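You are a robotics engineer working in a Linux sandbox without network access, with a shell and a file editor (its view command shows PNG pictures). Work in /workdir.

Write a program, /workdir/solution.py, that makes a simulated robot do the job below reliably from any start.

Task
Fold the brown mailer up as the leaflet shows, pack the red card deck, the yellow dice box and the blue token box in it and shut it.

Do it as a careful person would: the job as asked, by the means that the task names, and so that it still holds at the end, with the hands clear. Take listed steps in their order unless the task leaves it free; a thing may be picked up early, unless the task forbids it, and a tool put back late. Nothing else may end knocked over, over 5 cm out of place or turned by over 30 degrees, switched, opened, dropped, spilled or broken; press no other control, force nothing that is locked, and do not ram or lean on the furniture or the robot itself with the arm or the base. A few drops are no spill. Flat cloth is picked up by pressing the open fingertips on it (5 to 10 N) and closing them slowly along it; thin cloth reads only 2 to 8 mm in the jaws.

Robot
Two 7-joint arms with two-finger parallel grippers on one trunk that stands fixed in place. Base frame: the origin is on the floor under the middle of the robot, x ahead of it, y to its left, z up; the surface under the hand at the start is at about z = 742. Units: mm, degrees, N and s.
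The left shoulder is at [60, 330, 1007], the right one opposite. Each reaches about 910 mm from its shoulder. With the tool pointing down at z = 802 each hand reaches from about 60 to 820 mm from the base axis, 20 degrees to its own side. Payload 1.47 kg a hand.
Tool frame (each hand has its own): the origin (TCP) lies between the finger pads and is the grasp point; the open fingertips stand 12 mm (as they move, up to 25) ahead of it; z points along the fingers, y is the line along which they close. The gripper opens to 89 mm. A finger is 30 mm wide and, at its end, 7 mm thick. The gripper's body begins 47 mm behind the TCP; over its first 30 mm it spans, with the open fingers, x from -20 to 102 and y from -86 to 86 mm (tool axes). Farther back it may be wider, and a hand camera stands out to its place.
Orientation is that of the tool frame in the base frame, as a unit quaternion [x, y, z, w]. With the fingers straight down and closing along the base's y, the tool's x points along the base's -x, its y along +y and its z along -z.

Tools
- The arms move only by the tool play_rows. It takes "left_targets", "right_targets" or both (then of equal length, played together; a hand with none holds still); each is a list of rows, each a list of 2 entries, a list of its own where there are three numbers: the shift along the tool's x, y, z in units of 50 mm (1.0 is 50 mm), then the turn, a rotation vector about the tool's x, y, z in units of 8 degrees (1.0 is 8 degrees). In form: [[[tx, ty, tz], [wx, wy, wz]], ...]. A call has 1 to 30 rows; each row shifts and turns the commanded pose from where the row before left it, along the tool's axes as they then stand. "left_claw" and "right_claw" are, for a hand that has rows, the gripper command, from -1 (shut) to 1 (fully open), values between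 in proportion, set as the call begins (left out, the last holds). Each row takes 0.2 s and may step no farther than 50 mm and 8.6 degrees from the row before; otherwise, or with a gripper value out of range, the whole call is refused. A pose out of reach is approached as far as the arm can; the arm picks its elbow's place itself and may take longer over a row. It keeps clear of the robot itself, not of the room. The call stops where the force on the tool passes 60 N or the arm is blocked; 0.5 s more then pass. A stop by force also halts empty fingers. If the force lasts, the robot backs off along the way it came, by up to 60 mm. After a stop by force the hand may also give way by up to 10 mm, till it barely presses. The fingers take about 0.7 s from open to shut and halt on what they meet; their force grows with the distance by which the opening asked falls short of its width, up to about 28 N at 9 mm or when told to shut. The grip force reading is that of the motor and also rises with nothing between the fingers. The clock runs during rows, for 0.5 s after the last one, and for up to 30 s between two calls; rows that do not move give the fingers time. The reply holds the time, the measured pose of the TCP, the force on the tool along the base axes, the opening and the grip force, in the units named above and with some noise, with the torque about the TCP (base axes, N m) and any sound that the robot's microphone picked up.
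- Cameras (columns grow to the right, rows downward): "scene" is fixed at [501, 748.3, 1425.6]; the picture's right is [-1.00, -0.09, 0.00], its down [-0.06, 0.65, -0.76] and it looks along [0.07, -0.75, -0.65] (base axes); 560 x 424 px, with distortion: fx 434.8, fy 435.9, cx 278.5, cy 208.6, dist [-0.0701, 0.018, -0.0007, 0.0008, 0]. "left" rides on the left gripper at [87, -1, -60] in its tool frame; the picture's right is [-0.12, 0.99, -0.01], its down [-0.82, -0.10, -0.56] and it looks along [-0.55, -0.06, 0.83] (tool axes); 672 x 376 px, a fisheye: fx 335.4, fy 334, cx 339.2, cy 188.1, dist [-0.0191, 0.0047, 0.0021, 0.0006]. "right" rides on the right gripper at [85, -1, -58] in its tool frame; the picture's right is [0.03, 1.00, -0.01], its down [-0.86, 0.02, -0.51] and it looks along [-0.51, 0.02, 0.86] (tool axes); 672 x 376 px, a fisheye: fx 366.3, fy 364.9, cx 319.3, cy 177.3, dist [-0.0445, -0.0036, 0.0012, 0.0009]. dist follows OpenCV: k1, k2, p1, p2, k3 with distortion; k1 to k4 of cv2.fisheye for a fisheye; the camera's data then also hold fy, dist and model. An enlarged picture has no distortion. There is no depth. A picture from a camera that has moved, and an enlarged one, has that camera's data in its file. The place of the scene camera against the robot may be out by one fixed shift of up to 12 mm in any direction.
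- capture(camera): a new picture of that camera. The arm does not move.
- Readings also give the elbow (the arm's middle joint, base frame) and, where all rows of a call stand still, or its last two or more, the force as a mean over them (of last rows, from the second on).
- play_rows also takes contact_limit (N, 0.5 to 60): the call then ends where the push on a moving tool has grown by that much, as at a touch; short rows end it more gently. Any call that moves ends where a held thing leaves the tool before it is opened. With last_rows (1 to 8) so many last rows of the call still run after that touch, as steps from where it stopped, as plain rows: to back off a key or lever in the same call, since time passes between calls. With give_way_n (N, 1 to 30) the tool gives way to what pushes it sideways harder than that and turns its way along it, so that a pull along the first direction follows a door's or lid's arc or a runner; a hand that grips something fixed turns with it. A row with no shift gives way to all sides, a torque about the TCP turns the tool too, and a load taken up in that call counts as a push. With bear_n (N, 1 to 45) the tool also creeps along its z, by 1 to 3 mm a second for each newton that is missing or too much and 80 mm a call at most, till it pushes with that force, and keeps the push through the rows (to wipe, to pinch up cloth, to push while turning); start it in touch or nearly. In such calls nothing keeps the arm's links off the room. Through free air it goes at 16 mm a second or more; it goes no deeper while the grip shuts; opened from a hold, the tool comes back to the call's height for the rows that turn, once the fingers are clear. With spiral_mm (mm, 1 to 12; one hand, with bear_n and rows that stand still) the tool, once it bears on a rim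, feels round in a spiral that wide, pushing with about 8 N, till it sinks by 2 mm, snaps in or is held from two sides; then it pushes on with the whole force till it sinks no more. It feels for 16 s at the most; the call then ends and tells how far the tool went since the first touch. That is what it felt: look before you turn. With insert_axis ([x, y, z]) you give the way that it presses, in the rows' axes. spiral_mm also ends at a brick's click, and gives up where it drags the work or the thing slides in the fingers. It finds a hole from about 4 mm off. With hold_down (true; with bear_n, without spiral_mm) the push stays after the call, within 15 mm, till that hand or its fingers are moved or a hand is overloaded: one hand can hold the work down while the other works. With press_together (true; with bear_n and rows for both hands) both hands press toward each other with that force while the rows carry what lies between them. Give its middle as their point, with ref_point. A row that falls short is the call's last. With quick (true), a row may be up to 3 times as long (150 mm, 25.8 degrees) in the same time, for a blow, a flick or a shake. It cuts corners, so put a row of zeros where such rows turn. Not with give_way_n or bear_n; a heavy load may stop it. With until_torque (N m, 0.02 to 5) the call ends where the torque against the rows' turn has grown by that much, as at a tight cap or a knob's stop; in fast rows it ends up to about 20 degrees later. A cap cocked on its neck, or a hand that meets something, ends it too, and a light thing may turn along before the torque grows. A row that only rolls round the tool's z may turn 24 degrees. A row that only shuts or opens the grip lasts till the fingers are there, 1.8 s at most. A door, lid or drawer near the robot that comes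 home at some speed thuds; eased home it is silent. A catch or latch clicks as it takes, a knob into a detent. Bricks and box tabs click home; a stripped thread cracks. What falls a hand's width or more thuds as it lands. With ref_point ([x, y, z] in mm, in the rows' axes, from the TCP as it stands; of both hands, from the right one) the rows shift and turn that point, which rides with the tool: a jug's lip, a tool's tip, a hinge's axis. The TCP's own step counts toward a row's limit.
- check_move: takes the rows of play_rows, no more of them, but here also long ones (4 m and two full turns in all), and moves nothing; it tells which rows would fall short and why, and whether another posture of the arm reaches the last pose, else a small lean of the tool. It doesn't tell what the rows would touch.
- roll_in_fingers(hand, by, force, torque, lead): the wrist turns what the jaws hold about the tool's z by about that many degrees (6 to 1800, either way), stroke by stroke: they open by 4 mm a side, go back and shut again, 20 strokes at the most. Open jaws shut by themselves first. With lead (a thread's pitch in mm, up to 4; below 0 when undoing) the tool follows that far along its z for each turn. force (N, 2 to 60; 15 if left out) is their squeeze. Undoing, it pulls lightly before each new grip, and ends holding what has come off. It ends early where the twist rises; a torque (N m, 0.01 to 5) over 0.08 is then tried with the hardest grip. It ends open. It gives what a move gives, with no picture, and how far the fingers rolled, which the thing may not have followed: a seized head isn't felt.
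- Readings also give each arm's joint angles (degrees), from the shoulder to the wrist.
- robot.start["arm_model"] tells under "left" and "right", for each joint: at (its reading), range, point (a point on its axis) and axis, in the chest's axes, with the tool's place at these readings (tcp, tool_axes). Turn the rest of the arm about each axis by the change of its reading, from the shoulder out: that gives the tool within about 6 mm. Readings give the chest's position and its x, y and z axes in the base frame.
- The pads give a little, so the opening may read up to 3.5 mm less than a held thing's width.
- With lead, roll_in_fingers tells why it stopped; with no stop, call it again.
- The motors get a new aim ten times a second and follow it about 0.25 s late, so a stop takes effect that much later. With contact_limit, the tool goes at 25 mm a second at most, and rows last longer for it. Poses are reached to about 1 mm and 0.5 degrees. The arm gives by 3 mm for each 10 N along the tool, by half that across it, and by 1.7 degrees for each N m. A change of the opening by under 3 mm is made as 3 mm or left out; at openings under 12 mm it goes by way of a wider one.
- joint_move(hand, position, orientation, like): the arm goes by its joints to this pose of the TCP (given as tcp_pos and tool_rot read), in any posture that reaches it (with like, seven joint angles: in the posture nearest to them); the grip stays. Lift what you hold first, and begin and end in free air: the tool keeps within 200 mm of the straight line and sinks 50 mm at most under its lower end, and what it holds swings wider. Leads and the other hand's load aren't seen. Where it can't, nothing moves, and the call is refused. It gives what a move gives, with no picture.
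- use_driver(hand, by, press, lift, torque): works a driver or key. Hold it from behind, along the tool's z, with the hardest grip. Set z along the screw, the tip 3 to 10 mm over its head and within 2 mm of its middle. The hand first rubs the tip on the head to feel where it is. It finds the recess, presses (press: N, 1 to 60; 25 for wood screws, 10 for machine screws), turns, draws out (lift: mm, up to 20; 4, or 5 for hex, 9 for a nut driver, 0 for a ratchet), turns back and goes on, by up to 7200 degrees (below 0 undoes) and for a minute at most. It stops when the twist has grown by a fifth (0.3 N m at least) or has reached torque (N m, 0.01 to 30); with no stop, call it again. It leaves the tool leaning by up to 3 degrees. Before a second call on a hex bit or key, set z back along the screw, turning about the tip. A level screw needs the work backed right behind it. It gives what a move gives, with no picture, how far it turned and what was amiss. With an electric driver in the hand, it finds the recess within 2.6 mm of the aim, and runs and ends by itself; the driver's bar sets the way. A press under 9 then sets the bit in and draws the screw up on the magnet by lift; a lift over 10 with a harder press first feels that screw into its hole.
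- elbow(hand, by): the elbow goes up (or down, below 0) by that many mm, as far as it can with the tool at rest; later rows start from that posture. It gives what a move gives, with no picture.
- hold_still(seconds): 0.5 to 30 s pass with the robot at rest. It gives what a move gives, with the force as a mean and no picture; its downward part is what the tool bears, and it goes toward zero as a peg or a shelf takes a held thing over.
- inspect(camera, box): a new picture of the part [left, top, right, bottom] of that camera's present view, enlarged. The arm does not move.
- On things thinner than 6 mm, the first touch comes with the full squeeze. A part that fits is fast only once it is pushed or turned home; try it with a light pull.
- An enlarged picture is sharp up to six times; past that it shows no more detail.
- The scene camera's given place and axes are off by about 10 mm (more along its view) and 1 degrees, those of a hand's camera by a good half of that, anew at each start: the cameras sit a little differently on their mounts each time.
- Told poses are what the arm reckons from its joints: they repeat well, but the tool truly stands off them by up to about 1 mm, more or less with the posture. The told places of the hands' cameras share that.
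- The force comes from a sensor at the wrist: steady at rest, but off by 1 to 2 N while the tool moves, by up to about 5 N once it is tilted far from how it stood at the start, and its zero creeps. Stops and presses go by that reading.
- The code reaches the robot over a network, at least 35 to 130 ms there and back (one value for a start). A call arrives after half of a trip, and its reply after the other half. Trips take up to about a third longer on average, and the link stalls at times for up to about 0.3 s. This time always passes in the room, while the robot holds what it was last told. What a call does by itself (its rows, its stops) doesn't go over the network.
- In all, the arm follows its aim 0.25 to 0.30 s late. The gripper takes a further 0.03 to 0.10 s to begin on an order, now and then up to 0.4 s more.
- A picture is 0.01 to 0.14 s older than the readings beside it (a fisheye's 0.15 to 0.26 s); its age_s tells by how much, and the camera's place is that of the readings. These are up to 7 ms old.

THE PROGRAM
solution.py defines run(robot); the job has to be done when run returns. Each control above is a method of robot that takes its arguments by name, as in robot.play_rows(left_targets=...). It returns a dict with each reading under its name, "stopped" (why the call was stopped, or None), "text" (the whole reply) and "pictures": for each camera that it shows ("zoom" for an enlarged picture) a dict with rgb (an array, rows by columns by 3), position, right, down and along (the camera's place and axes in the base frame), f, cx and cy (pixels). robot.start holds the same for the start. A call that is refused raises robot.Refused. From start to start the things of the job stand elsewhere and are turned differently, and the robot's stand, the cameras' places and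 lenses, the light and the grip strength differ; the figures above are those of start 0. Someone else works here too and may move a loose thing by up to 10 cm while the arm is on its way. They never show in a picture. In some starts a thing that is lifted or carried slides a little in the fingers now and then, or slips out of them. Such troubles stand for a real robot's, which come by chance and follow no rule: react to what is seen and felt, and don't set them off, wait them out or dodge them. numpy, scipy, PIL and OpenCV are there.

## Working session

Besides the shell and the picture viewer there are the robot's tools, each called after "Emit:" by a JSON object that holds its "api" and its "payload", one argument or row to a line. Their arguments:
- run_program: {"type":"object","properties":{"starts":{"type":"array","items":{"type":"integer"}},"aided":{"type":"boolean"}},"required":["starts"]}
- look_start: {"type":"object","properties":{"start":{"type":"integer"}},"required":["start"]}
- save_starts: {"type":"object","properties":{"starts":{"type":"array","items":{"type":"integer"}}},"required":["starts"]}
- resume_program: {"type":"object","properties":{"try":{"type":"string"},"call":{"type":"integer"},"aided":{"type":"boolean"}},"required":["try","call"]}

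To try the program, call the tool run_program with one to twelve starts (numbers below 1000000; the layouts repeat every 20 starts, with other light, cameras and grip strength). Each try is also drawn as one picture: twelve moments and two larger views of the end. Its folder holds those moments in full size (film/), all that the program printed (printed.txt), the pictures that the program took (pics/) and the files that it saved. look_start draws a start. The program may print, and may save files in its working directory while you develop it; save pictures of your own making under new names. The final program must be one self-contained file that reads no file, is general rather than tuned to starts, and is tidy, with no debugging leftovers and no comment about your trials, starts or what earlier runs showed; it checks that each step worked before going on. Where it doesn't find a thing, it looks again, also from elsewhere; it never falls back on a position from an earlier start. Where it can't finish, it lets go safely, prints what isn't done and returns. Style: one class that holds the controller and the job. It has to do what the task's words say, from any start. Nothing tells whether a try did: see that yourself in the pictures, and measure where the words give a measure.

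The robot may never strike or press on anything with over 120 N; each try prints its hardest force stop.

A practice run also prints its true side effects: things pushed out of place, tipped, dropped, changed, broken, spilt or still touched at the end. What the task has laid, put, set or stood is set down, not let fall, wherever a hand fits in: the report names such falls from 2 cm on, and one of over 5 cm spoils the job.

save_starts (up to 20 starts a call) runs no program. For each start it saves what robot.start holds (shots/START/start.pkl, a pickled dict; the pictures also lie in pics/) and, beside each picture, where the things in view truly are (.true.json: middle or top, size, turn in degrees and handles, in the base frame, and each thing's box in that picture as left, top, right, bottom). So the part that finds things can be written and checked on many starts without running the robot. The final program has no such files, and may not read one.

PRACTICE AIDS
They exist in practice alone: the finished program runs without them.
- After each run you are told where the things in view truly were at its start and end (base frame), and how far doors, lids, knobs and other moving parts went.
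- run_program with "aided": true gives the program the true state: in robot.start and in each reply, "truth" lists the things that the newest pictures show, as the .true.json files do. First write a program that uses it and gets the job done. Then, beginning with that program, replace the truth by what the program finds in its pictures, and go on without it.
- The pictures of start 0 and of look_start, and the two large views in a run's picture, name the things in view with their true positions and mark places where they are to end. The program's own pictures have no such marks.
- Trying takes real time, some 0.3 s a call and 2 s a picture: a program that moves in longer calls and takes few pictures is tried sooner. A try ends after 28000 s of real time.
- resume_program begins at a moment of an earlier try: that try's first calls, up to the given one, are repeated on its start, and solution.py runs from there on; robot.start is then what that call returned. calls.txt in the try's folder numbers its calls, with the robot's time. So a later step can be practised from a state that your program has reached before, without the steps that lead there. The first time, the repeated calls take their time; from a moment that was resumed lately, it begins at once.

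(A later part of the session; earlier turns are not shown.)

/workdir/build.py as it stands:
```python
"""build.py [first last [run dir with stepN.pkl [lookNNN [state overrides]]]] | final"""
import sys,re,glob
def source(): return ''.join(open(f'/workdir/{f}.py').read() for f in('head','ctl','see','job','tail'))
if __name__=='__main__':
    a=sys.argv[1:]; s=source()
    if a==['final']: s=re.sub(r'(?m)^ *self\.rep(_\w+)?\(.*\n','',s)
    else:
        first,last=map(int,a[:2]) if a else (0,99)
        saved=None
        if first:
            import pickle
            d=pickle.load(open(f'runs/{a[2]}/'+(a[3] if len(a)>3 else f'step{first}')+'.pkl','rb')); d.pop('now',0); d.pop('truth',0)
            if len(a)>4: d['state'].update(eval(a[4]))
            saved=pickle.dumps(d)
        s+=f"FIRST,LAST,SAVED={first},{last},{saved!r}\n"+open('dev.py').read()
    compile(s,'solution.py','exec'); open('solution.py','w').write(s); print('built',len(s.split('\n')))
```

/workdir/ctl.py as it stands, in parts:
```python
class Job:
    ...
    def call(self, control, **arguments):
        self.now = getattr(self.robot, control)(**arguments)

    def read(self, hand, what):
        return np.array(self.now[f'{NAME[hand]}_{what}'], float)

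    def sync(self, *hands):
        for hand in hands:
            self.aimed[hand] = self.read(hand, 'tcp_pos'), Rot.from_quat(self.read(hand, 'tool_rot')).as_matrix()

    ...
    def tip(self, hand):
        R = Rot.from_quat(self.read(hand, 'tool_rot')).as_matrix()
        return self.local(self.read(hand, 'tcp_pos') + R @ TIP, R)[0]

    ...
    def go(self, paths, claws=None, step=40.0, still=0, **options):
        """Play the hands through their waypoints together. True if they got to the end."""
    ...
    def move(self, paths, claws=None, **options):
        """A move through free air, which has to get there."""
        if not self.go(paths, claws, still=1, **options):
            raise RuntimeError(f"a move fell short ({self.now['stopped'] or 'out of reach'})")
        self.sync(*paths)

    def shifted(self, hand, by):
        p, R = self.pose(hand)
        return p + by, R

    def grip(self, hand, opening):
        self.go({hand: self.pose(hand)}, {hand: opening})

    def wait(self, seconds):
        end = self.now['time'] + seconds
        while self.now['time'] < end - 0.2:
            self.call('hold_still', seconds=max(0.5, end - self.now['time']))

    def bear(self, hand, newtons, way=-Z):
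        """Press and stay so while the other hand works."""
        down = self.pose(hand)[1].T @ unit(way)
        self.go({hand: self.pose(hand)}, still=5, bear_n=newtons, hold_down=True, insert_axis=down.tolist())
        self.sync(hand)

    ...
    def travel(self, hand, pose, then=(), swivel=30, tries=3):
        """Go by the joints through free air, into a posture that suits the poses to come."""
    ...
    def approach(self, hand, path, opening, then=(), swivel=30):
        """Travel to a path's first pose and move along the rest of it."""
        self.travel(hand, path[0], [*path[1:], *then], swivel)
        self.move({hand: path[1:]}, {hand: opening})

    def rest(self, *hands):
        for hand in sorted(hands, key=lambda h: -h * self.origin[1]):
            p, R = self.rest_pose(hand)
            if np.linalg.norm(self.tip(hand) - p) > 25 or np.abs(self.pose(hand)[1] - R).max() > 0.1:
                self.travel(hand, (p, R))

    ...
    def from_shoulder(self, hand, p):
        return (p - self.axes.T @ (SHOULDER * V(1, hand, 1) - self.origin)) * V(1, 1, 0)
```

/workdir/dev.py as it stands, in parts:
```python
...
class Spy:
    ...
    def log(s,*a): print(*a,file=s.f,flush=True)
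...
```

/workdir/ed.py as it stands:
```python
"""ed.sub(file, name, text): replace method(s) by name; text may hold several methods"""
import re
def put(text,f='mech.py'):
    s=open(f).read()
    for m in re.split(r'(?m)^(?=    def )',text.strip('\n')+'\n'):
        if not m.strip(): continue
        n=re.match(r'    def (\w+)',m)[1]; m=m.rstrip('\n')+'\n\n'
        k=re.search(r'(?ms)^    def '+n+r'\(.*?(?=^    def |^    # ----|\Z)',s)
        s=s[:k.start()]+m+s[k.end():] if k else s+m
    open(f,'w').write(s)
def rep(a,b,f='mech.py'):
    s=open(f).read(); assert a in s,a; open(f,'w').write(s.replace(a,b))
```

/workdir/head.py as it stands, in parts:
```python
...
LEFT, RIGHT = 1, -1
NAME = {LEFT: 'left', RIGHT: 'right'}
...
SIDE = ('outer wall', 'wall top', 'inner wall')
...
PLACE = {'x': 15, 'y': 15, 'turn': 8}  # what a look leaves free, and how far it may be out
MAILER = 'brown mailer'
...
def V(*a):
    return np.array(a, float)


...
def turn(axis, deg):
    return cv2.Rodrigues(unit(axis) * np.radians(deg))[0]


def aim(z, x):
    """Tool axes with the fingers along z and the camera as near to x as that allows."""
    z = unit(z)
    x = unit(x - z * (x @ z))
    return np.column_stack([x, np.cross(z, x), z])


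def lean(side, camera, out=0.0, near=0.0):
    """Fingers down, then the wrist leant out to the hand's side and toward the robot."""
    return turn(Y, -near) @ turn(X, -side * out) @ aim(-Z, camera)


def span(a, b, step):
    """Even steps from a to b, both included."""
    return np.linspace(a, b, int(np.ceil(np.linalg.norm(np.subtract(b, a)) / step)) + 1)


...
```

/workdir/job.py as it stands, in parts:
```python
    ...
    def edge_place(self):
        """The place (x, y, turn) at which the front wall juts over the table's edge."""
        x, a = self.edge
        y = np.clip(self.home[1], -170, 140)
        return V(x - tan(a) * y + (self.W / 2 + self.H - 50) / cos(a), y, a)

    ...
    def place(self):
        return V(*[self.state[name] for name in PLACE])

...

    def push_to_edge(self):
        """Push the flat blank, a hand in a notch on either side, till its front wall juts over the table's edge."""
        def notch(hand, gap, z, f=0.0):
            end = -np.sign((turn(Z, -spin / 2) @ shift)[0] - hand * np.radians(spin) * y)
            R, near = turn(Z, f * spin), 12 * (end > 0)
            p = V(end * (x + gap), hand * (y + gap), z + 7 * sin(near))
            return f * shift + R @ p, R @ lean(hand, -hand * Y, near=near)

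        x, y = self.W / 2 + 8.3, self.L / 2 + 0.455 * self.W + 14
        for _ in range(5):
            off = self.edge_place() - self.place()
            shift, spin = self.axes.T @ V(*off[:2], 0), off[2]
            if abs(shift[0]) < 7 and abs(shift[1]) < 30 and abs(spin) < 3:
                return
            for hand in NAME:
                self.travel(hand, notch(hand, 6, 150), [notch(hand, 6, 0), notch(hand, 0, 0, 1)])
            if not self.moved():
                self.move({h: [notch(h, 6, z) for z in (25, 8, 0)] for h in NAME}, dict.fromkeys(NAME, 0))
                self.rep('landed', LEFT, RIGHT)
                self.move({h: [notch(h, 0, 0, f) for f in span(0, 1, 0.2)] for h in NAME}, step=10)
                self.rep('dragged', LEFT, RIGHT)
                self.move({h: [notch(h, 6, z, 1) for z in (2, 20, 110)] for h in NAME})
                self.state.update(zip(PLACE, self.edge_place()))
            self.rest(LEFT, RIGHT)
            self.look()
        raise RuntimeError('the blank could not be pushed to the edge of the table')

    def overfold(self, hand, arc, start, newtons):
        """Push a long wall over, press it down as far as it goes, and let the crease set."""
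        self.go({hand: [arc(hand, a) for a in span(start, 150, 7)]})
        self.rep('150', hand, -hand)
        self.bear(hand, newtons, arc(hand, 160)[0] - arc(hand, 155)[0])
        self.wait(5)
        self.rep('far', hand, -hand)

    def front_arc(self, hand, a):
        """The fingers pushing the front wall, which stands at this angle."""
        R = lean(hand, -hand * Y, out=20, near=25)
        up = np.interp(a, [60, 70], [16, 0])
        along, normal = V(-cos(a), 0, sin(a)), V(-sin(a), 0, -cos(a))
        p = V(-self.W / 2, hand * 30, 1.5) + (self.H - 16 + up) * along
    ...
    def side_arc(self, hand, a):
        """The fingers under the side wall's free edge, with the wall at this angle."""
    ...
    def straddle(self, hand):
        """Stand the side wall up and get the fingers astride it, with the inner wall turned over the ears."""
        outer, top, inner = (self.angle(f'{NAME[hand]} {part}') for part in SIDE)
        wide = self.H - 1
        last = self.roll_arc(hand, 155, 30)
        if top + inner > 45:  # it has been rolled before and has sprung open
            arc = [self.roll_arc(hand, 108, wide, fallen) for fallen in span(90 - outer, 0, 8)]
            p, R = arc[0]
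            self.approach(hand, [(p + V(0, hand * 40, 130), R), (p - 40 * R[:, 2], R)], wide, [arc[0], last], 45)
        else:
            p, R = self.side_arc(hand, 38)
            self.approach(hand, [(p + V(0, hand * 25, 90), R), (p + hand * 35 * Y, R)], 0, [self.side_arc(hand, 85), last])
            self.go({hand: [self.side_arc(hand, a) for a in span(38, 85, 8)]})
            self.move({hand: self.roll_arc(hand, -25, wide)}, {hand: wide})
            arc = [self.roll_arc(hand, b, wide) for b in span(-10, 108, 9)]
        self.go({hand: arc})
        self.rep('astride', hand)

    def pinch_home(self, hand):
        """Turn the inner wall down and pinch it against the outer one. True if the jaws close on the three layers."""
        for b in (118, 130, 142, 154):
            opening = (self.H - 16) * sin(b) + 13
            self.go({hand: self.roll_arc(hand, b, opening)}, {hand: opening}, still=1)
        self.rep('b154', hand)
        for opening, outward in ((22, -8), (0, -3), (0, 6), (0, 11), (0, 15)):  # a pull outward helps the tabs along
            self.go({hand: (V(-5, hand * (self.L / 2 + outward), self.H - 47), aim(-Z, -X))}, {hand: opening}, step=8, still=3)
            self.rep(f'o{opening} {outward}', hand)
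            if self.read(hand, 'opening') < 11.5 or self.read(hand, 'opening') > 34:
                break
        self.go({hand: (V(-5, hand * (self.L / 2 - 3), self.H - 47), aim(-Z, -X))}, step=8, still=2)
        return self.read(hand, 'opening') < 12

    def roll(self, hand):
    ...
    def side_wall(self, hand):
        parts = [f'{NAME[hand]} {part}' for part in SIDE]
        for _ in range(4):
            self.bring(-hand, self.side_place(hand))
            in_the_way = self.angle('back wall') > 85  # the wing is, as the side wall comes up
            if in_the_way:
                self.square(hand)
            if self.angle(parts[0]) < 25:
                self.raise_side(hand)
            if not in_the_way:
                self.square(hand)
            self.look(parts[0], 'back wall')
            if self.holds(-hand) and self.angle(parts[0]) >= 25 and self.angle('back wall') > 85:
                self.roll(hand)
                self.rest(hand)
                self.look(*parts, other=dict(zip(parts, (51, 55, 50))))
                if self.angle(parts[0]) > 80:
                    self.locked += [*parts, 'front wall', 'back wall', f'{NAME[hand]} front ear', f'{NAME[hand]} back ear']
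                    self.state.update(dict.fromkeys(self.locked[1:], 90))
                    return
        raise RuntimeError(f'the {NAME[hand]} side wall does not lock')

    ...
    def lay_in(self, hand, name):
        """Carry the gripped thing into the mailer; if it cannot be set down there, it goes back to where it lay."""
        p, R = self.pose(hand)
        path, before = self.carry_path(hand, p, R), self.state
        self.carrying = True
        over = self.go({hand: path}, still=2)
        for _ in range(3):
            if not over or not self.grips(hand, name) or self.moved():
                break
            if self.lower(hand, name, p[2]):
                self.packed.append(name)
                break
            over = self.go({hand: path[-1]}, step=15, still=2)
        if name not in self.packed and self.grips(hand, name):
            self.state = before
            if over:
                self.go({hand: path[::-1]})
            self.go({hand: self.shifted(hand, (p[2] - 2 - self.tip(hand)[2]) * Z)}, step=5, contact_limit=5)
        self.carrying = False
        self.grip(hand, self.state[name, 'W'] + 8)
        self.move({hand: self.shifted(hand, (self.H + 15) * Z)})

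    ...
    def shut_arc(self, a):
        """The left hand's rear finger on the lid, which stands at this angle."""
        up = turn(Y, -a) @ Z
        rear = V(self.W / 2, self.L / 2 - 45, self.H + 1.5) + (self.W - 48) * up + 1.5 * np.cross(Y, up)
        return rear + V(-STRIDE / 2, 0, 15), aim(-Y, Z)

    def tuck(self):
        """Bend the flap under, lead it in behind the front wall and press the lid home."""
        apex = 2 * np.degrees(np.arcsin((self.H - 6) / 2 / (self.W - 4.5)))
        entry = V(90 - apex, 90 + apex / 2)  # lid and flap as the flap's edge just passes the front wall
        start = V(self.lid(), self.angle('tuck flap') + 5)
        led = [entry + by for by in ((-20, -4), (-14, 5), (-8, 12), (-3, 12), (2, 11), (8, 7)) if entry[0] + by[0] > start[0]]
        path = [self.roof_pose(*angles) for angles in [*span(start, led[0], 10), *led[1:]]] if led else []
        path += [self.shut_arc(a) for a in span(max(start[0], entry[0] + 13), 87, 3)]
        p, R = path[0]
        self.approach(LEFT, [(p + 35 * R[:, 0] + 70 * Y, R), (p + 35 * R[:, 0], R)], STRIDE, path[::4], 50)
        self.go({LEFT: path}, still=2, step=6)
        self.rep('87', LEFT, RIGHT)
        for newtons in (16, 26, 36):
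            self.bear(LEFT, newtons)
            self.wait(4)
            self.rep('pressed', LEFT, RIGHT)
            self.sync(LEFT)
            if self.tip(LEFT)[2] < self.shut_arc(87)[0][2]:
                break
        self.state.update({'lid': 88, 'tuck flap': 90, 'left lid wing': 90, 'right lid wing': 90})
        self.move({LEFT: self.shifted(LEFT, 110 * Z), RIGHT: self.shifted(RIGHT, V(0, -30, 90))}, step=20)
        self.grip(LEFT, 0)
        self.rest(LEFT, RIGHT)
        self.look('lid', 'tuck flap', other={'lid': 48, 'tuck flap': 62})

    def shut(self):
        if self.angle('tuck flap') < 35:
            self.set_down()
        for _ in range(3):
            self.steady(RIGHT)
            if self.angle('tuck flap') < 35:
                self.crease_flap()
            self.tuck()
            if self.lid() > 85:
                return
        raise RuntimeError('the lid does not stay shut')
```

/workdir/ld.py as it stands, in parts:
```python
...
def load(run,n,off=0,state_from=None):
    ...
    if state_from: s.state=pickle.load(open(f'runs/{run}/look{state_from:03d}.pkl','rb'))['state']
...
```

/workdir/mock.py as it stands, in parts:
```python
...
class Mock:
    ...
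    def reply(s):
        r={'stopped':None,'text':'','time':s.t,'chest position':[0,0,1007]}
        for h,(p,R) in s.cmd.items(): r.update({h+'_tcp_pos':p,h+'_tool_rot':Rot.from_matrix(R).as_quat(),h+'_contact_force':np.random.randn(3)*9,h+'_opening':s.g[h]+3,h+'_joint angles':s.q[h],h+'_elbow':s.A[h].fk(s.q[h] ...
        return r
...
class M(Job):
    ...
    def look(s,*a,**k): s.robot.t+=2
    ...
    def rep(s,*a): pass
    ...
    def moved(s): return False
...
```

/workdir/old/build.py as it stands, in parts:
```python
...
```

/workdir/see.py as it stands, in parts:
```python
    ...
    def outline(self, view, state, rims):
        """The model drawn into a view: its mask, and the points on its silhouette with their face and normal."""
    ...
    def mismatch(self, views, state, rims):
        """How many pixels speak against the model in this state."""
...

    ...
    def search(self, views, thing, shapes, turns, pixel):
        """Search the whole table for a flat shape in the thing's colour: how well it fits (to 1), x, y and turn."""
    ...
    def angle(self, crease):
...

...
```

Emit:
{"api": "resume_program", "payload": {
  "try": "058_start14",
  "call": 253,
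  "aided": true
}}

```text
start 14: the program ran to its end; ended at 431 s after 11 calls; force stops 0; side effects: order front is still touched; picture: runs/059_start14/film.png
truly, at the start (base frame, mm): brown mailer middle [512.0, 91.0, 736.0], turned -64.0 degrees; red card deck middle [676.0, 393.0, 743.0], turned -78.0 degrees; brown mailer inside top [516.0, 93.0, 738.0], turned -64.0 degrees; yellow dice box middle [473.0, -287.0, 742.0], turned 3.0 degrees; blue token box middle [684.0, -297.0, 743.0], turned -49.0 degrees; brown mailer right front ear middle [485.0, -54.0, 736.0], turned to -0.0 degrees (shut 90.0, open 0.0); brown mailer right wall top middle [589.0, -65.0, 736.0], turned to 0.0 degrees (shut 90.0, open 0.0); brown mailer right outer wall middle [572.0, -29.0, 736.0], turned to -0.0 degrees (shut 90.0, open 0.0); brown mailer right inner wall middle [607.0, -100.0, 736.0], turned to 0.0 degrees (shut 90.0, open 0.0); brown mailer front wall middle [432.0, 51.0, 736.0], turned to -0.0 degrees (shut 90.0, open 0.0); brown mailer left outer wall middle [453.0, 211.0, 736.0], turned to -0.0 degrees (shut 90.0, open 0.0); brown mailer left wall top middle [436.0, 247.0, 736.0], turned to 0.0 degrees (shut 90.0, open 0.0); brown mailer left front ear middle [380.0, 158.0, 736.0], turned to -0.0 degrees (shut 90.0, open 0.0); brown mailer left inner wall middle [418.0, 282.0, 736.0], turned to 0.0 degrees (shut 90.0, open 0.0); brown mailer left back ear middle [540.0, 237.0, 736.0], turned to 0.0 degrees (shut 90.0, open 0.0); brown mailer right back ear middle [645.0, 24.0, 736.0], turned to 0.0 degrees (shut 90.0, open 0.0)
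truly, at the end (base frame, mm): brown mailer middle [491.0, 161.0, 737.0], turned -90.0 degrees; red card deck middle [676.0, 393.0, 743.0], turned -78.0 degrees; brown mailer inside top [494.0, 161.0, 738.0], turned -90.0 degrees; yellow dice box middle [473.0, -287.0, 742.0], turned 3.0 degrees; blue token box middle [684.0, -297.0, 743.0], turned -49.0 degrees; brown mailer left front ear middle [461.0, 256.0, 771.0], turned to 89.7 degrees (shut 90.0, open 0.0); brown mailer front wall middle [436.0, 161.0, 773.0], turned to 89.9 degrees (shut 90.0, open 0.0); brown mailer right wall top middle [490.0, 67.0, 811.0], turned to 69.5 degrees (shut 90.0, open 0.0); brown mailer right lid wing middle [553.0, 48.0, 861.0], turned to -0.5 degrees (shut 90.0, open 0.0); brown mailer left back ear middle [521.0, 257.0, 772.0], turned to 86.4 degrees (shut 90.0, open 0.0); brown mailer right front ear middle [461.0, 67.0, 772.0], turned to 89.5 degrees (shut 90.0, open 0.0); brown mailer right inner wall middle [490.0, 71.0, 776.0], turned to 108.7 degrees (shut 90.0, open 0.0); brown mailer right outer wall middle [490.0, 63.0, 773.0], turned to 89.9 degrees (shut 90.0, open 0.0); brown mailer left outer wall middle [491.0, 295.0, 737.0], turned to 0.6 degrees (shut 90.0, open 0.0); brown mailer right back ear middle [521.0, 67.0, 772.0], turned to 89.5 degrees (shut 90.0, open 0.0); brown mailer back wall middle [545.0, 161.0, 773.0], turned to 89.0 degrees (shut 90.0, open 0.0)
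truly, parts that move: brown mailer right front ear turns from 90 (shut) to 0 (open) degrees: -0 at the start, -78.9 to 155.9 on the way, 89.5 at the end; brown mailer right wall top turns from 90 (shut) to 0 (open) degrees: 0 at the start, -0.2 to 98.5 on the way, 69.5 at the end; brown mailer right outer wall turns from 90 (shut) to 0 (open) degrees: -0 at the start, -0 to 90.4 on the way, 89.9 at the end; brown mailer right inner wall turns from 90 (shut) to 0 (open) degrees: 0 at the start, 0 to 109.7 on the way, 108.7 at the end; brown mailer front wall turns from 90 (shut) to 0 (open) degrees: -0 at the start, -0 to 161.9 on the way, 89.9 at the end; brown mailer left outer wall turns from 90 (shut) to 0 (open) degrees: -0 at the start, -0.1 to 1.5 on the way, 0.6 at the end; brown mailer left wall top turns from 90 (shut) to 0 (open) degrees: 0 at the start, 0 to 0.1 on the way, 0.1 at the end; brown mailer left front ear turns from 90 (shut) to 0 (open) degrees: -0 at the start, -78.9 to 154.5 on the way, 89.7 at the end
{'stopped': None, 'time': 409.9}
{'stopped': None, 'time': 414.3}
{'stopped': None, 'time': 418.6}
{'stopped': None, 'time': 423.0}
{'stopped': None, 'time': 427.4}
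[2 412s] seat20 r:[ -2.6 -90.5  77.1] f[-4.8 -5.4 19.3] o0 l:[-54.4  42.5  51.1] f[ 0.9  2.1 -1.1] o3 LBE=86 L=-7 RIW=110 RWT=69 M=[0.1 0.8 1.2] -0 t0
[4 417s] seat25 r:[ -2.6 -90.4  77. ] f[-6.7 -7.7 24.6] o0 l:[-54.5  42.5  51.1] f[ 1.1  2.5 -1.5] o3 LBE=86 L=-7 RIW=109 RWT=69 M=[0.1 0.8 1.2] -0 t0
[6 421s] seat30 r:[ -2.4 -90.3  77. ] f[-8.6 -9.9 29.8] o0 l:[-54.5  42.6  51.1] f[ 1.2  2.6 -1.8] o3 LBE=86 L=-7 RIW=109 RWT=69 M=[0.1 0.8 1.2] -0 t0
[8 426s] seat36 r:[ -2.3 -90.   77. ] f[-10.5 -12.2  35.1] o0 l:[-54.4  42.6  51.1] f[ 1.4  2.8 -2. ] o3 LBE=86 L=-7 RIW=109 RWT=69 M=[0.1 0.8 1.2] -0 t0
[10 430s] seat44 r:[ -2.1 -89.8  77. ] f[-11.7 -14.8  43.1] o0 l:[-54.4  42.7  51.1] f[ 1.6  3.1 -2.4] o3 LBE=86 L=-7 RIW=109 RWT=70 M=[0.1 0.8 1.2] -0 t0
[11 431s] up r:[ -33.  -101.7  121.3] f[0. 0. 0.] o0 LBE=86 RIW=109 RWT=70 M=[ 0.1 -0.2  2.2] -0 t0
```

```bash
cd /workdir && cat > t62.py <<'EOF'
import glob,re,pickle
for d in sorted(glob.glob('runs/05[678]*')):
    try: L=open(d+'/log.txt').read().split('\n')
    except: continue
    H=[l for l in L if l.startswith('dims')]
    if not H: continue
    dims=re.findall(r'[\d.]+',H[0])[:3]; out=[]
    for l in L:
        m=re.match(r'\[(\d+) \d+s\] (o0 -?\d+|off) (\w):\[(.*?)\] f\[(.*?)\] o(\d+)',l)
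        if m:
            s=m[3].upper(); w=re.search(s+r'WT=(\d+)',l); i=re.search(s+r'IW=(\d+)',l)
            out.append(f"{m[2][3:] or 'off'}:o{m[6]} {w[1] if w else 90}+{i[1] if i else 90}"+(' |' if m[2]=='off' else ','))
    print(d[5:],*dims,*out)
EOF
python3 t62.py
```

```text
056_start15 182.9 118. 65.1 -3:o22 87+78, 6:o18 77+94, 11:o15 72+101, 15:o10 70+110, off:o30 77+102 | -3:o22 87+78, 6:o18 78+93, 11:o10 71+109, off:o30 78+101 |
056_start4 182.6 123.2 68.7 -3:o22 87+79, 6:o10 70+110, off:o30 77+102 | -3:o22 86+80, 6:o18 76+94, 11:o10 70+110, off:o30 78+102 |
056_start5 216.7 122.4 65.4 -3:o21 87+79, 6:o13 70+106, 11:o10 70+110, off:o30 78+101 | -3:o21 86+80, 6:o10 71+109, off:o30 78+102 |
056_start7 186.5 124.6 64.2 -3:o9 71+109, off:o30 79+100 | -3:o20 85+82, 6:o10 70+110, off:o30 79+100 |
057_start10 209.3 108.3 67.9 -3:o9 71+109, off:o30 79+100 | -3:o9 70+110, off:o30 78+101 |
057_start11 189.7 108.4 71.7
057_start12 201.4 110.7 68.6 -3:o21 86+81, 6:o10 71+109, off:o30 78+101 | -3:o20 83+85, 6:o10 71+109, off:o30 78+102 |
057_start8 201.4 124.3 75.7 -3:o10 71+109, off:o30 78+101 | -3:o9 71+109, off:o30 78+101 |
057_start9 194.2 112.6 74.7 -3:o21 84+84, 6:o9 71+109, off:o30 80+100 | -3:o9 71+109, off:o30 78+102 |
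058_start10 209.5 108.4 68. -3:o9 71+109, off:o30 79+100 | -3:o9 71+110, off:o30 78+101 |
058_start11 189.6 108.4 71.7 -3:o22 86+81, 6:o20 80+90, 11:o18 77+93, 15:o17 74+98, -3:o11 70+109, off:o30 76+103 | -3:o22 88+78, 6:o20 81+87, 11:o18 78+92, 15:o17 75+97, -3:o12 69+108, 6:o9 70+110, off:o30 75+104 |
058_start14 195.9 108.5 72.9 -3:o20 82+87, 6:o11 69+109, off:o30 69+110 | -3:o20 82+86, 6:o17 75+97, 11:o11 69+110, off:o30 69+110 |
058_start16 197.4 117.7 74.9 -3:o3 6+8, off:o30 6+8 | -3:o21 83+85, 6:o18 77+93, 11:o12 69+108, 15:o11 69+109, off:o30 69+110 | -3:o22 84+83, 6:o19 78+92, 11:o17 75+97, 15:o16 72+102, off:o30 69+109 |
058_start18 203. 110.3 71. -3:o10 70+110, off:o30 79+100 | -3:o9 71+109, off:o30 79+101 |
058_start19 189.7 124.3 72.6 -3:o9 71+109, off:o30 78+101 | -3:o9 71+109, off:o30 78+101 |
058_start2 209.6 116.8 66. -3:o20 84+83, 6:o10 71+109, off:o30 78+101 | -3:o19 81+88, 6:o10 71+109, off:o30 77+102 |
058_start9 194.4 112.7 74.7 -3:o19 80+90, 6:o10 70+110, off:o30 54+60 | -3:o10 71+109, off:o30 77+102 | -3:o18 76+95, 6:o10 71+109, off:o30 78+102 |
```

```bash
cd /workdir && for k in 9 10 11 2 14 18 19; do echo "# $k"; ./lg 058_start$k 1 2 | grep "landed\|dragged" | sed 's/ o0//g; s/^\[[0-9]* [0-9]*s\] //' | cut -c1-150 | head -8; done; ./lg 058_start16 5 6 | cut -c1-190 | head -12
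```

```text
# 9
landed l:[-69.7 168. -0.9] f[0.3 -0.4 -0.1] r:[70.7 -169.2 1.3] f[0. -0.1 0.8] M=[1.3 -0.3 1.4] -0 t0
dragged l:[-36.6 194.2 1.8] f[-1. -0.8 3.1] r:[-38.7 -154.3 2.7] f[1.8 -0.5 3.2] M=[-24. 13.9 1.4] -16 t0
landed l:[-69.9 168.7 -0.1] f[-0.1 0.1 0.1] r:[71.3 -168.8 1.6] f[-0.1 -0.3 0.3] M=[1.4 0.7 1.4] -0 t0
dragged l:[-60.8 171.9 0.5] f[0.1 -0. -0.2] r:[33.2 -165.2 2.7] f[1.5 -0.7 4.1] M=[-9.3 3.2 1.4] -4 t0
# 10
landed l:[69.3 173.8 1.7] f[0.3 0. -0.2] r:[68. -173.9 1.3] f[0.3 -0.2 0. ] M=[-0.1 -0.5 1.3] -0 t0
dragged l:[38. 167. 1.6] f[0.4 0.2 -0.3] r:[43.6 -169.9 2.5] f[0.6 0.7 2.2] M=[-20.8 -3.9 1.3] 2 t0
# 11
landed l:[69.2 163.7 0.9] f[-0.8 -0.6 0.1] r:[-68. -164.8 -0.3] f[0.3 0.1 0.1] M=[-0. -0.1 1.5] 0 t0
dragged l:[-65. 143.4 2.6] f[1.2 -0.7 2.5] r:[-35.9 -194.1 2.2] f[-2.3 0.9 4.6] M=[6.3 -3.5 1.5] 4 t0
landed l:[69.1 164.9 1. ] f[-0.2 -0.4 0.4] r:[-68.8 -163.9 0.2] f[-0.2 -0.1 0. ] M=[0.8 -0.3 1.5] 0 t0
dragged l:[-61. 150. 2.5] f[0.5 -0.4 2.5] r:[-52.9 -189.5 0.2] f[-0.2 -0.1 0.5] M=[1.6 -2.1 1.5] 2 t0
landed l:[69.3 163.9 1.3] f[-0.6 -0.7 0.2] r:[68.8 -164.6 1.2] f[-0.1 0.5 0.4] M=[0.7 0. 1.5] 0 t0
dragged l:[-57.5 154.8 2.6] f[2.3 -0.3 4. ] r:[56.3 -140.7 2.8] f[1.4 -1. 4.3] M=[-3.8 0.4 1.5] 0 t0
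landed l:[68.8 163.6 1.1] f[-0.3 -0.3 0.3] r:[67.9 -163.8 1.4] f[0.3 -0.1 0.2] M=[0.2 -0.1 1.5] -0 t0
dragged l:[-51.4 153.9 2.9] f[1.5 0.2 2.8] r:[59.1 -143.4 2.9] f[1.4 -0.9 3.2] M=[-34.4 -10.7 1.5] 13 t0
# 2
landed l:[72.8 177.9 1. ] f[-0.2 0.1 -0.3] r:[72.9 -178.8 1.9] f[0.2 -0.1 0. ] M=[1.5 -0.1 0.8] -0 t0
dragged l:[38.6 192.1 2.6] f[1. -0.1 2. ] r:[-70. -134.5 3.2] f[1.6 -1.4 4.9] M=[-60.2 35.3 0.8] -11 t0
landed l:[73.7 178.4 1.4] f[0.4 -0.1 0. ] r:[72.3 -177.6 1.2] f[0.3 -0.1 0.2] M=[1.4 0.3 0.8] 0 t0
dragged l:[66.5 176.3 1.3] f[0.2 0.2 -0.4] r:[24.4 -165.5 3.1] f[0.9 -0. 2.3] M=[-11.9 7.5 0.8] -4 t0
landed l:[-72.6 178. -0.1] f[0.5 -0.1 0.1] r:[73. -177.8 1.2] f[0. -0.2 0.1] M=[1.7 0.6 0.8] -0 t0
dragged l:[-64.8 183.7 -0.2] f[0. 0. -0.3] r:[47.8 -168.3 2.9] f[1.4 0.4 3.3] M=[-5.7 7.1 0.8] -3 t0
# 14
landed l:[-68.3 167.5 -0.1] f[0.4 -0.1 -0.5] r:[68. -167.4 1.2] f[-0.1 0.2 0.4] M=[0.4 0.2 1.2] -0 t0
dragged l:[-32. 196.4 -0. ] f[0. 0. -0.4] r:[-68. -148.9 4.1] f[2.2 -1.1 4.8] M=[-29.6 13.9 1.2] -19 t0
landed l:[-68.1 167.3 0.7] f[0.2 0.3 -0.6] r:[69.2 -166. 1.1] f[-0.1 0.1 0.5] M=[0.1 0.7 1.2] -0 t0
dragged l:[-62. 173.5 0.2] f[0.3 0.6 -0.7] r:[16.5 -165. 3.6] f[1.6 -0.1 5.4] M=[-10.6 4.1 1.2] -4 t0
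landed l:[69.4 166.5 2.2] f[1. 0.1 -0.6] r:[68.6 -167.3 2.4] f[0.1 0.1 0.4] M=[-0.2 0.2 1.2] 0 t0
dragged l:[61. 158. 1.7] f[0.4 0.4 -0.5] r:[40.7 -164.9 3.5] f[1.2 0.3 3.7] M=[-9.1 1.6 1.2] -3 t0
# 18
landed l:[69.9 172. 1.2] f[0.1 0.4 -0.1] r:[-69.9 -171.6 -0.1] f[-0.5 -0.1 0.1] M=[0.9 -0.1 1.9] -0 t0
dragged l:[-21.4 163.5 1.4] f[-0. 0.4 -0.2] r:[-58.2 -188.8 0.1] f[-0.6 0.1 0.1] M=[-38.4 -12.1 1.9] 16 t0
# 19
landed l:[-76.3 171.1 -0.3] f[0.4 -0.2 0.1] r:[76.1 -171.7 1.2] f[-0. -0.3 -0.3] M=[0.7 -0.9 1.3] 0 t0
dragged l:[-23.1 246.8 0. ] f[0.1 -0.3 -0.1] r:[18.2 -109.5 3.1] f[1.6 0.1 3.6] M=[-1.8 53.5 1.3] -14 t0
== 5 rolling the left side wall after call 497
[501 706s] down l:[-5.1 246.2 14. ] f[-0.3 -0.1 0. ] o0 r:[-58.3 -43.1 53.4] f[0. -0.5 0.6] o3 BW=75 LBE=84 LIW=5 LOW=9 LWT=5 M=[1. -0.2 2.1] 0 t0
[502 710s] 85 l:[-8.5 116.5 137.5] f[0.4 0.3 0.5] o0 BW=75 LBE=87 LIW=7 LOW=82 LWT=7 M=[-0. -1.2 2.1] 0 t0
[508 722s] squared l:[61.8 115.2 141.4] f[1.3 -1.1 1.1] o3 LBE=84 LLW=-5 LOW=31 L=-2 M=[-0. -0.2 2.1] 0 t0
[510 725s] left l:[31.3 190.2 231. ] f[0.1 -0.6 0.2] o24 L=-8 M=[-0. -0.2 2.1] 0 t0
[514 726s] LOOK 0.95 [489.8 -196.4 0.2] err[-0.2 -0.4 0.2] L=-7 LOW=44 LWT=4 LIW=-6(1) RWT=5(-0) RIW=-4 RBE=94(90)
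[519 738s] astride l:[-5. 73.2 52.4] f[0.3 -0.3 0.4] o74 LBE=84 LIW=8 LOW=35 LWT=6 L=-8 M=[0.2 0.4 2.1] -0 t0
[523 742s] b154 l:[-5.2 83. 20.8] f[0.1 -0.4 0.5] o39 LBE=84 LIW=8 LOW=35 LWT=6 M=[0.2 0.4 2.1] -0 t0
[524 744s] o22 -8 l:[-5.3 89.9 28.9] f[0.1 -0.4 0.6] o22 LBE=85 LIW=8 LOW=35 LWT=6 M=[0.2 0.4 2.1] -0 t0
[525 745s] o0 -3 l:[-5.3 94.9 28.6] f[-0.3 -1. 0.5] o3 LIW=8 LOW=35 LWT=6 M=[1.2 0.4 2.1] -0 t0
[528 749s] off l:[-5.9 95.5 98.7] f[0.4 -0.3 0.8] o30 LBE=84 LIW=8 LOW=35 LWT=6 L=-8 M=[0.2 0.4 2.1] -0 t0
[532 755s] seated l:[0.9 89.6 62.1] f[0.1 0. 13.7] o0 FW=92 LBE=84 LFE=93 LIW=8 LOW=35 LWT=6 M=[-0.8 -0.6 2.1] -1 t0
```

```bash
cd /workdir && cat ld.py xb.py | head -60; ls runs/058_start10/pics | grep "^48" | tr '\n' ' '
```

```text
import pickle,glob,json,build,time,sys
from PIL import Image
exec(build.source())
np.set_printoptions(precision=1,suppress=True,linewidth=200)
SH=lambda n:''.join(w[0] for w in n.split()).upper()
def pic(f):
    d=json.load(open(f[:-3]+'json')); d={k:np.array(v) if isinstance(v,list) else v for k,v in d.items()}; d['rgb']=np.array(Image.open(f).convert('RGB')); return d
def load(run,n,off=0,state_from=None):
    d=pickle.load(open(f'runs/{run}/look{n:03d}.pkl','rb')); s=Job.__new__(Job); s.__dict__.update(d); s.rep_look=lambda *a:0
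    if state_from: s.state=pickle.load(open(f'runs/{run}/look{state_from:03d}.pkl','rb'))['state']
    calls=[int(l.split()[0]) for l in open(f'runs/{run}/calls.txt') if 'capture' in l or 'inspect' in l]
    fs=[f for f in sorted(glob.glob(f'runs/{run}/pics/*.png')) if '/000_' not in f]; m=dict(zip(calls[::-1],fs[::-1])); views=[]
    for c in range(n+off-2,n+off+1):
        kind=m[c].split('_')[-1][:-4]; views.append(s.view('scene' if kind=='zoom' else kind,{kind:pic(m[c])}))
    return s,views
def show(s,share):
    F=s.truth; m=F.get('brown mailer')
    print(f"{share:.2f} {s.place()}",f"err{s.place()-V(*m['centre'][:2],m['yaw']+90)} t{m['tilt']}" if m else '',*[f"{SH(n)}={s.angle(n):.0f}"+(f"({F[n]['now']:.0f})" if n in F else '') for n in blank(1,1,1) if n in F and abs(F[n]['now']-s.angle(n))>4 or n=='base' and s.angle(n)])
"""xb.py rundir pkl expfile : resume experiment"""
import sys,pickle,build
d=pickle.load(open(f'runs/{sys.argv[1]}/{sys.argv[2]}.pkl','rb')); d.pop('now',0); d.pop('truth',0)
s=build.source()+f"FIRST,LAST,SAVED=0,0,{pickle.dumps(d)!r}\n"+open('dev.py').read()+open(sys.argv[3]).read()+'''
def run(robot):
    s=Dev(Spy(robot)); s.__dict__.update(pickle.loads(SAVED)); s.scene['free']=np.zeros((424,560))
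    try: exp(s)
    except (RuntimeError,robot.Refused) as e: print('TROUBLE',e); s.rep(f'TROUBLE {e}',LEFT,RIGHT)
'''
compile(s,'s','exec'); open('solution.py','w').write(s); print('built')
486_left.json 486_left.png 487_right.json 487_right.png 488_zoom.json 488_zoom.png 
```

```bash
cd /workdir && cat > e63.py <<'EOF'
import ed
f='job.py'
ed.put('''
    def push_to_edge(self):
        """Push the flat blank, a hand in a notch on either side, till its front wall juts over the table's edge."""
        def notch(hand, gap, z, f=0.0):
            end = -np.sign((turn(Z, -spin / 2) @ shift)[0] - hand * np.radians(spin) * y)
            p = V(end * (x + gap), hand * (y + gap), z)
            near = np.interp(np.linalg.norm(self.from_shoulder(hand, V(end * x, hand * y, 0))), [680, 750], [0, 12])
            return f * shift + turn(Z, f * spin) @ p, turn(Z, f * spin) @ lean(hand, -hand * Y, near=near)

        x, y = self.W / 2 + 8.3, self.L / 2 + 0.455 * self.W + 14
        for _ in range(5):
            off = self.edge_place() - self.place()
            shift, spin = self.axes.T @ V(*off[:2], 0), off[2]
            if abs(shift[0]) < 7 and abs(shift[1]) < 30 and abs(spin) < 3:
                return
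            for hand in NAME:
                self.travel(hand, notch(hand, 6, 150), [notch(hand, 6, 0), notch(hand, 0, 0, 1)])
            if not self.moved():
                self.move({h: [notch(h, 6, z) for z in (25, 8, 0)] for h in NAME}, dict.fromkeys(NAME, 0))
                # Fingertips that graze the table cannot climb onto the card.
                self.go({h: [notch(h, 6, 0)] * 5 + [notch(h, 0, 0, f) for f in span(0, 1, 0.2)] for h in NAME},
                        step=10, still=2, bear_n=4)
                self.rep('dragged', LEFT, RIGHT)
                self.sync(LEFT, RIGHT)
                self.move({h: [notch(h, 6, z, 1) for z in (2, 20, 110)] for h in NAME})
                self.state.update(zip(PLACE, self.edge_place()))
            self.rest(LEFT, RIGHT)
            self.look()
        raise RuntimeError('the blank could not be pushed to the edge of the table')

    def roll(self, hand):
        """Roll the inner wall over the ears and press its tabs into their slots. True if they click."""
        self.straddle(hand)
        self.heard = ''
        for _ in range(3):
            if self.pinch_home(hand):
                break
        self.grip(hand, 30)
        self.move({hand: self.shifted(hand, 70 * Z)})
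        self.rep('off', hand)
        self.grip(hand, 0)
        self.move({hand: (V(-2, hand * (self.L / 2 - 6), self.H + 8), aim(-Z, -X))})
        for newtons in (15, 35):
            if self.heard.count('click') < 2 and self.tip(hand)[2] > self.H - 3:
                self.bear(hand, newtons)
                self.wait(2)
                self.rep('seated', hand)
        self.state.update({f'{NAME[hand]} {part}': 90 for part in SIDE})
        self.move({hand: self.shifted(hand, V(-30, hand * 10, 70))})
        return 'click' in self.heard
''',f)
ed.rep("""            if self.read(hand, 'opening') < 11.5 or self.read(hand, 'opening') > 34:
                break
""","""            if not 10.5 < self.read(hand, 'opening') < 34:
                break
""",f)
ed.rep("return self.read(hand, 'opening') < 12\n","return self.read(hand, 'opening') < 10.5\n",f)
ed.rep("""                self.roll(hand)
""","""                clicked = self.roll(hand)
""",f)
ed.rep("if self.angle(parts[0]) > 80:","if clicked and self.angle(parts[0]) > 80:",f)
ed.rep("""            p, R = self.side_arc(hand, 38)
            self.approach(hand, [(p + V(0, hand * 25, 90), R), (p + hand * 35 * Y, R)], 0, [self.side_arc(hand, 85), last])
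            self.go({hand: [self.side_arc(hand, a) for a in span(38, 85, 8)]})
""","""            p, R = self.side_arc(hand, 24)
            self.approach(hand, [(p + V(0, hand * 15, 120), R), (p + V(0, hand * 30, 50), R), (p + hand * 30 * Y, R)], 0,
                          [self.side_arc(hand, 85), last])
            self.go({hand: [self.side_arc(hand, a) for a in span(24, 85, 7)]})
""",f)
ed.rep("""        self.now = getattr(self.robot, control)(**arguments)
""","""        self.now = getattr(self.robot, control)(**arguments)
        self.heard += ' '.join(re.findall('heard: .*', self.now['text']))
""",'ctl.py')
ed.rep("        self.carrying = False\n        self.sync","        self.carrying = False\n        self.heard = ''\n        self.sync",'head.py')
EOF
python3 e63.py && OMP_NUM_THREADS=1 timeout 560 python3 mock.py "range(20)" 6 | grep -v "front_wall\|ear\.\|sing"; python3 build.py 0 1
```

```text
built 1585Traceback (most recent call last):
  File "/workdir/e63.py", line 76, in <module>
    ed.rep("        self.carrying = False\n        self.sync","        self.carrying = False\n        self.heard = ''\n        self.sync",'head.py')
    ~~~~~~^^^^^^^^^^^^^^^^^^^^^^^^^^^^^^^^^^^^^^^^^^^^^^^^^^^^^^^^^^^^^^^^^^^^^^^^^^^^^^^^^^^^^^^^^^^^^^^^^^^^^^^^^^^^^^^^^^^^^^^^^^^^^^^^^^^^^^^^^^
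  File "/workdir/ed.py", line 12, in rep
    s=open(f).read(); assert a in s,a; open(f,'w').write(s.replace(a,b))
                             ^^^^^^
AssertionError:         self.carrying = False
        self.sync
```

```bash
cd /workdir && python3 - <<'EOF'
import ed
ed.rep("        self.carrying = False\n        self.sync","        self.carrying = False\n        self.heard = ''\n        self.sync",'ctl.py')
EOF
OMP_NUM_THREADS=1 timeout 400 python3 mock.py "range(20)" 6 | grep -v "front_wall\|ear\.\|sing"; python3 build.py 0 1
cat > t63.py <<'EOF'
from ld import *
s,views=load('058_start10',482)
rims=s.rims(); print(s.state['lid'],s.state['tuck flap'])
for lid in (90,88,85,81,78):
    st={**s.state,'lid':lid}; print(lid,[round(s.mismatch([v],st,rims)) for v in views])
ims=[]
for v in views:
    m=s.outline(v,{**s.state,'lid':88},rims)[0]; ys,xs=np.nonzero(m); sl=np.s_[max(ys.min()-25,0):ys.max()+25,max(xs.min()-25,0):xs.max()+25]
    a=v['rgb'].copy(); b=(np.dstack([m,v[MAILER],v[MAILER]])*v['free'][...,None]*255).astype(np.uint8)
    ims.append(np.vstack([cv2.resize(i[sl],(360,250)) for i in (a,b)]))
Image.fromarray(np.hstack(ims)).save('v63.png')
EOF
python3 t63.py
```

```text
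3 rolling the left side wall the left side wall does not lock
3 rolling the right side wall the right side wall does not lock
4 rolling the right side wall the right side wall does not lock
4 rolling the left side wall the left side wall does not lock
5 rolling the right side wall the right side wall does not lock
5 rolling the left side wall the left side wall does not lock
9 rolling the right side wall the right side wall does not lock
9 rolling the left side wall the left side wall does not lock
10 rolling the right side wall the right side wall does not lock
10 rolling the left side wall the left side wall does not lock
11 rolling the right side wall the right side wall does not lock
11 rolling the left side wall the left side wall does not lock
12 rolling the right side wall the right side wall does not lock
12 rolling the left side wall the left side wall does not lock
13 rolling the right side wall the right side wall does not lock
13 rolling the left side wall the left side wall does not lock
14 rolling the right side wall the right side wall does not lock
14 rolling the left side wall the left side wall does not lock
18 rolling the right side wall the right side wall does not lock
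18 rolling the left side wall the left side wall does not lock
19 rolling the left side wall the left side wall does not lock
19 rolling the right side wall the right side wall does not lock
0 rolling the right side wall the right side wall does not lock
0 rolling the left side wall the left side wall does not lock
1 rolling the right side wall the right side wall does not lock
1 rolling the left side wall the left side wall does not lock
2 rolling the right side wall the right side wall does not lock
2 rolling the left side wall the left side wall does not lock
6 rolling the left side wall the left side wall does not lock
6 rolling the right side wall the right side wall does not lock
7 rolling the right side wall the right side wall does not lock
7 rolling the left side wall the left side wall does not lock
8 rolling the right side wall the right side wall does not lock
8 rolling the left side wall the left side wall does not lock
15 rolling the left side wall the left side wall does not lock
15 rolling the right side wall the right side wall does not lock
16 rolling the left side wall the left side wall does not lock
16 rolling the right side wall the right side wall does not lock
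17 rolling the right side wall the right side wall does not lock
17 rolling the left side wall the left side wall does not lock
384 start_back_wall.move Ldis -5  n=1 [19]
524 straddle.approach arms -1  n=1 [11]
532 straddle.go arms -1  n=1 [11]
built 1586
81.09551602503365 89.61880877732533
90 [22083, 3127, 5046]
88 [22083, 3128, 5046]
85 [22083, 3128, 5046]
81 [22113, 3139, 5050]
78 [22173, 3186, 5088]
```

View /workdir/v63.png

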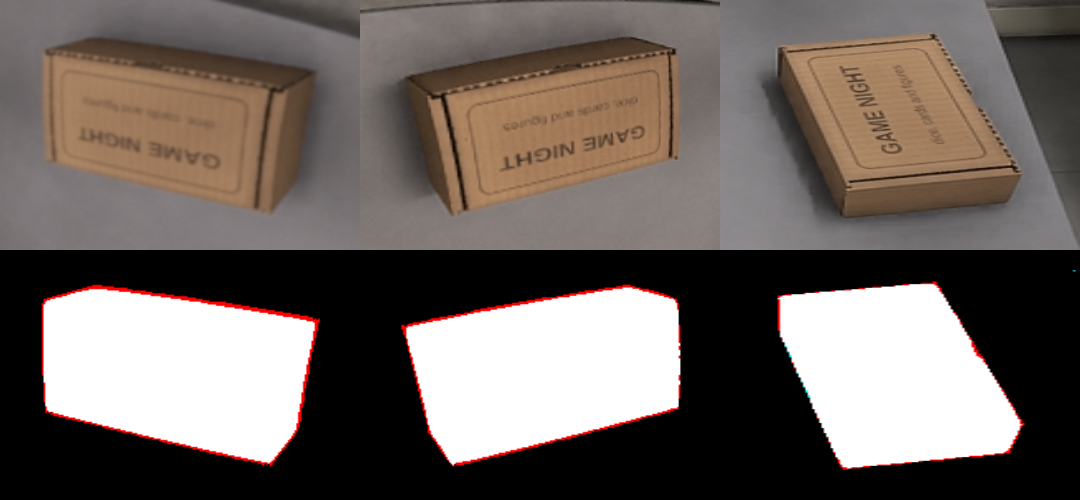

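```bash
cd /workdir && cat > e64.py <<'EOF'
import ed
f='job.py'
ed.rep('''"""Bend the flap under, lead it in behind the front wall and press the lid home."""''','''"""Bend the flap under, lead it in behind the front wall and press the lid home. True if it stays there."""''',f)
ed.rep("""            self.sync(LEFT)
            if self.tip(LEFT)[2] < self.shut_arc(87)[0][2]:
                break
""","""            self.move({LEFT: self.shifted(LEFT, 20 * Z)})
            flush = self.go({LEFT: self.shut_arc(86.5)}, step=3, contact_limit=2.5)
            self.rep(f'flush {flush}', LEFT)
            if flush:
                break
""",f)
ed.rep("""other={'lid': 48, 'tuck flap': 62})
""","""other={'lid': 48, 'tuck flap': 62})
        return flush and self.lid() > 76  # the outline does not show the last degrees
""",f)
ed.rep("""            self.tuck()
            if self.lid() > 85:
""","""            if self.tuck():
""",f)
ed.rep("'text':''","'text':'heard: click'",'mock.py')
EOF
python3 e64.py && python3 build.py 0 1; ./lg 058_start19 8 11 | cut -c1-170; ls runs/058_start19/film | tr '\n' ' '
```

```text
built 1588
== 8 packing the red card deck after call 325
[329 504s] LOOK 0.97 [515.7 -69.9 -0.4] err[-0.3 1.1 -0.4] RWT=90(87)
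[330] items 0.00 red err[-1.7 1.4 0.2 -3.2 -2.2] yel err[1.3 -3. -0.8 -8.1 -2.5] blu err[12. 2.1 89.6 -21.1 -4.1]
[334] items 1.00 red err[0.5 1.3 0.1 -1.8 -1.1]
[337 518s] grasp r:[5.8 -493. 2.7] f[-0.5 -0.7 0. ] o56 L=-2 M=[0.3 -1.1 1.3] 0 t0
[346 528s] LOOK 0.97 [515.7 -70. -0.4] err[-0.3 1. -0.4] RWT=90(87)
[347] items 0.00 red err[-1.3 0.4 0.3 -2.9 -2.3] yel err[1.2 -3. -0.8 -8. -2.4] blu err[12.1 1.9 89.6 -21. -4.2]
[351] items 1.00 red err[1. 0.6 0.1 -1.9 -1.1]
[354 541s] grasp r:[5. -491. 2.3] f[-0.4 -0.6 0.2] o56 L=-2 M=[0.3 -1. 1.3] 0 t0
[360 550s] LOOK 0.97 [515.6 -70.6 -0.3] err[-0.4 0.4 -0.3] RWT=90(87) RLW=3
[361] items 0.52 red err[-1.6 -1.1 0.7 -1.9 -1.1]
 # 364 ['stopped in row 5 (right hand): the force on the tool changed by as much as was asked; the commanded ']
[364 558s] set r:[14.3 -0. 5.2] f[-0.4 -0.2 0.1] o56 L=-2 RIW=92 RWT=87 M=[0.4 0.6 1.3] 0 t0
== 9 packing the yellow dice box after call 368
[372 565s] LOOK 0.97 [516. -69.5 -0.3] err[0. 0.5 -0.3] RWT=90(87)
[373] items 0.00 yel err[1.2 -2.9 -0.8 -8.1 -2.5] blu err[12.2 1.9 89.7 -21.2 -4.2]
[377] items 1.00 yel err[-1.1 0.9 -0.9 -5. -0.9]
[380 577s] grasp l:[177.7 168.3 3.7] f[-0.6 -0.9 0. ] o38 L=-2 M=[-0. -0.5 1.3] 0 t0
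[385 584s] LOOK 0.98 [516.6 -69.2 -0.3] err[0.6 0.8 -0.3] RWT=90(87)
[386] items 0.52 yel err[-3.4 0.5 -0.3 -5. -0.9]
 # 389 ['stopped in row 4 (left hand): the force on the tool changed by as much as was asked; the commanded p']
[389 591s] set l:[19.6 -0.6 24.6] f[-0.8 -1. 0.3] o38 L=-3 RIW=92 RWT=87 M=[8.4 -1.7 1.3] 0 t0
== 10 packing the blue token box after call 393
[397 598s] LOOK 0.97 [525.6 -69.8 -0.3] err[0.6 1.2 -0.3] L=-3 RWT=90(87)
[398] items 0.00 blu err[-0.6 0. -1. -2.6 -2.6]
[402] items 1.00 blu err[0.2 0.9 0.1 -1. -0.7]
[405 612s] grasp r:[99.8 -365.6 2.8] f[-0.3 -0.7 0.6] o53 L=-3 RIW=92 RWT=87 M=[-0.6 -1.2 1.3] 0 t0
[410 620s] LOOK 0.95 [525.3 -70.1 -0.4] err[0.3 0.9 -0.4] L=-3 RWT=90(87) RLW=3
[411] items 0.48 blu err[-0.7 -0.4 -0.4 -1. -0.7]
 # 414 ['stopped in row 5 (right hand): the force on the tool changed by as much as was asked; the commanded ']
[414 626s] set r:[14.3 -0. 35.8] f[-0.1 -0.3 0.9] o53 L=-3 RIW=92 RWT=87 M=[-0.3 0.1 1.3] 0 t0
== 11 folding the right wing after call 418
00_0s.png 01_38s.png 02_68s.png 03_104s.png 04_150s.png 05_212s.png 06_296s.png 07_414s.png 08_528s.png 09_599s.png 10_705s.png 11_784s.png 
```

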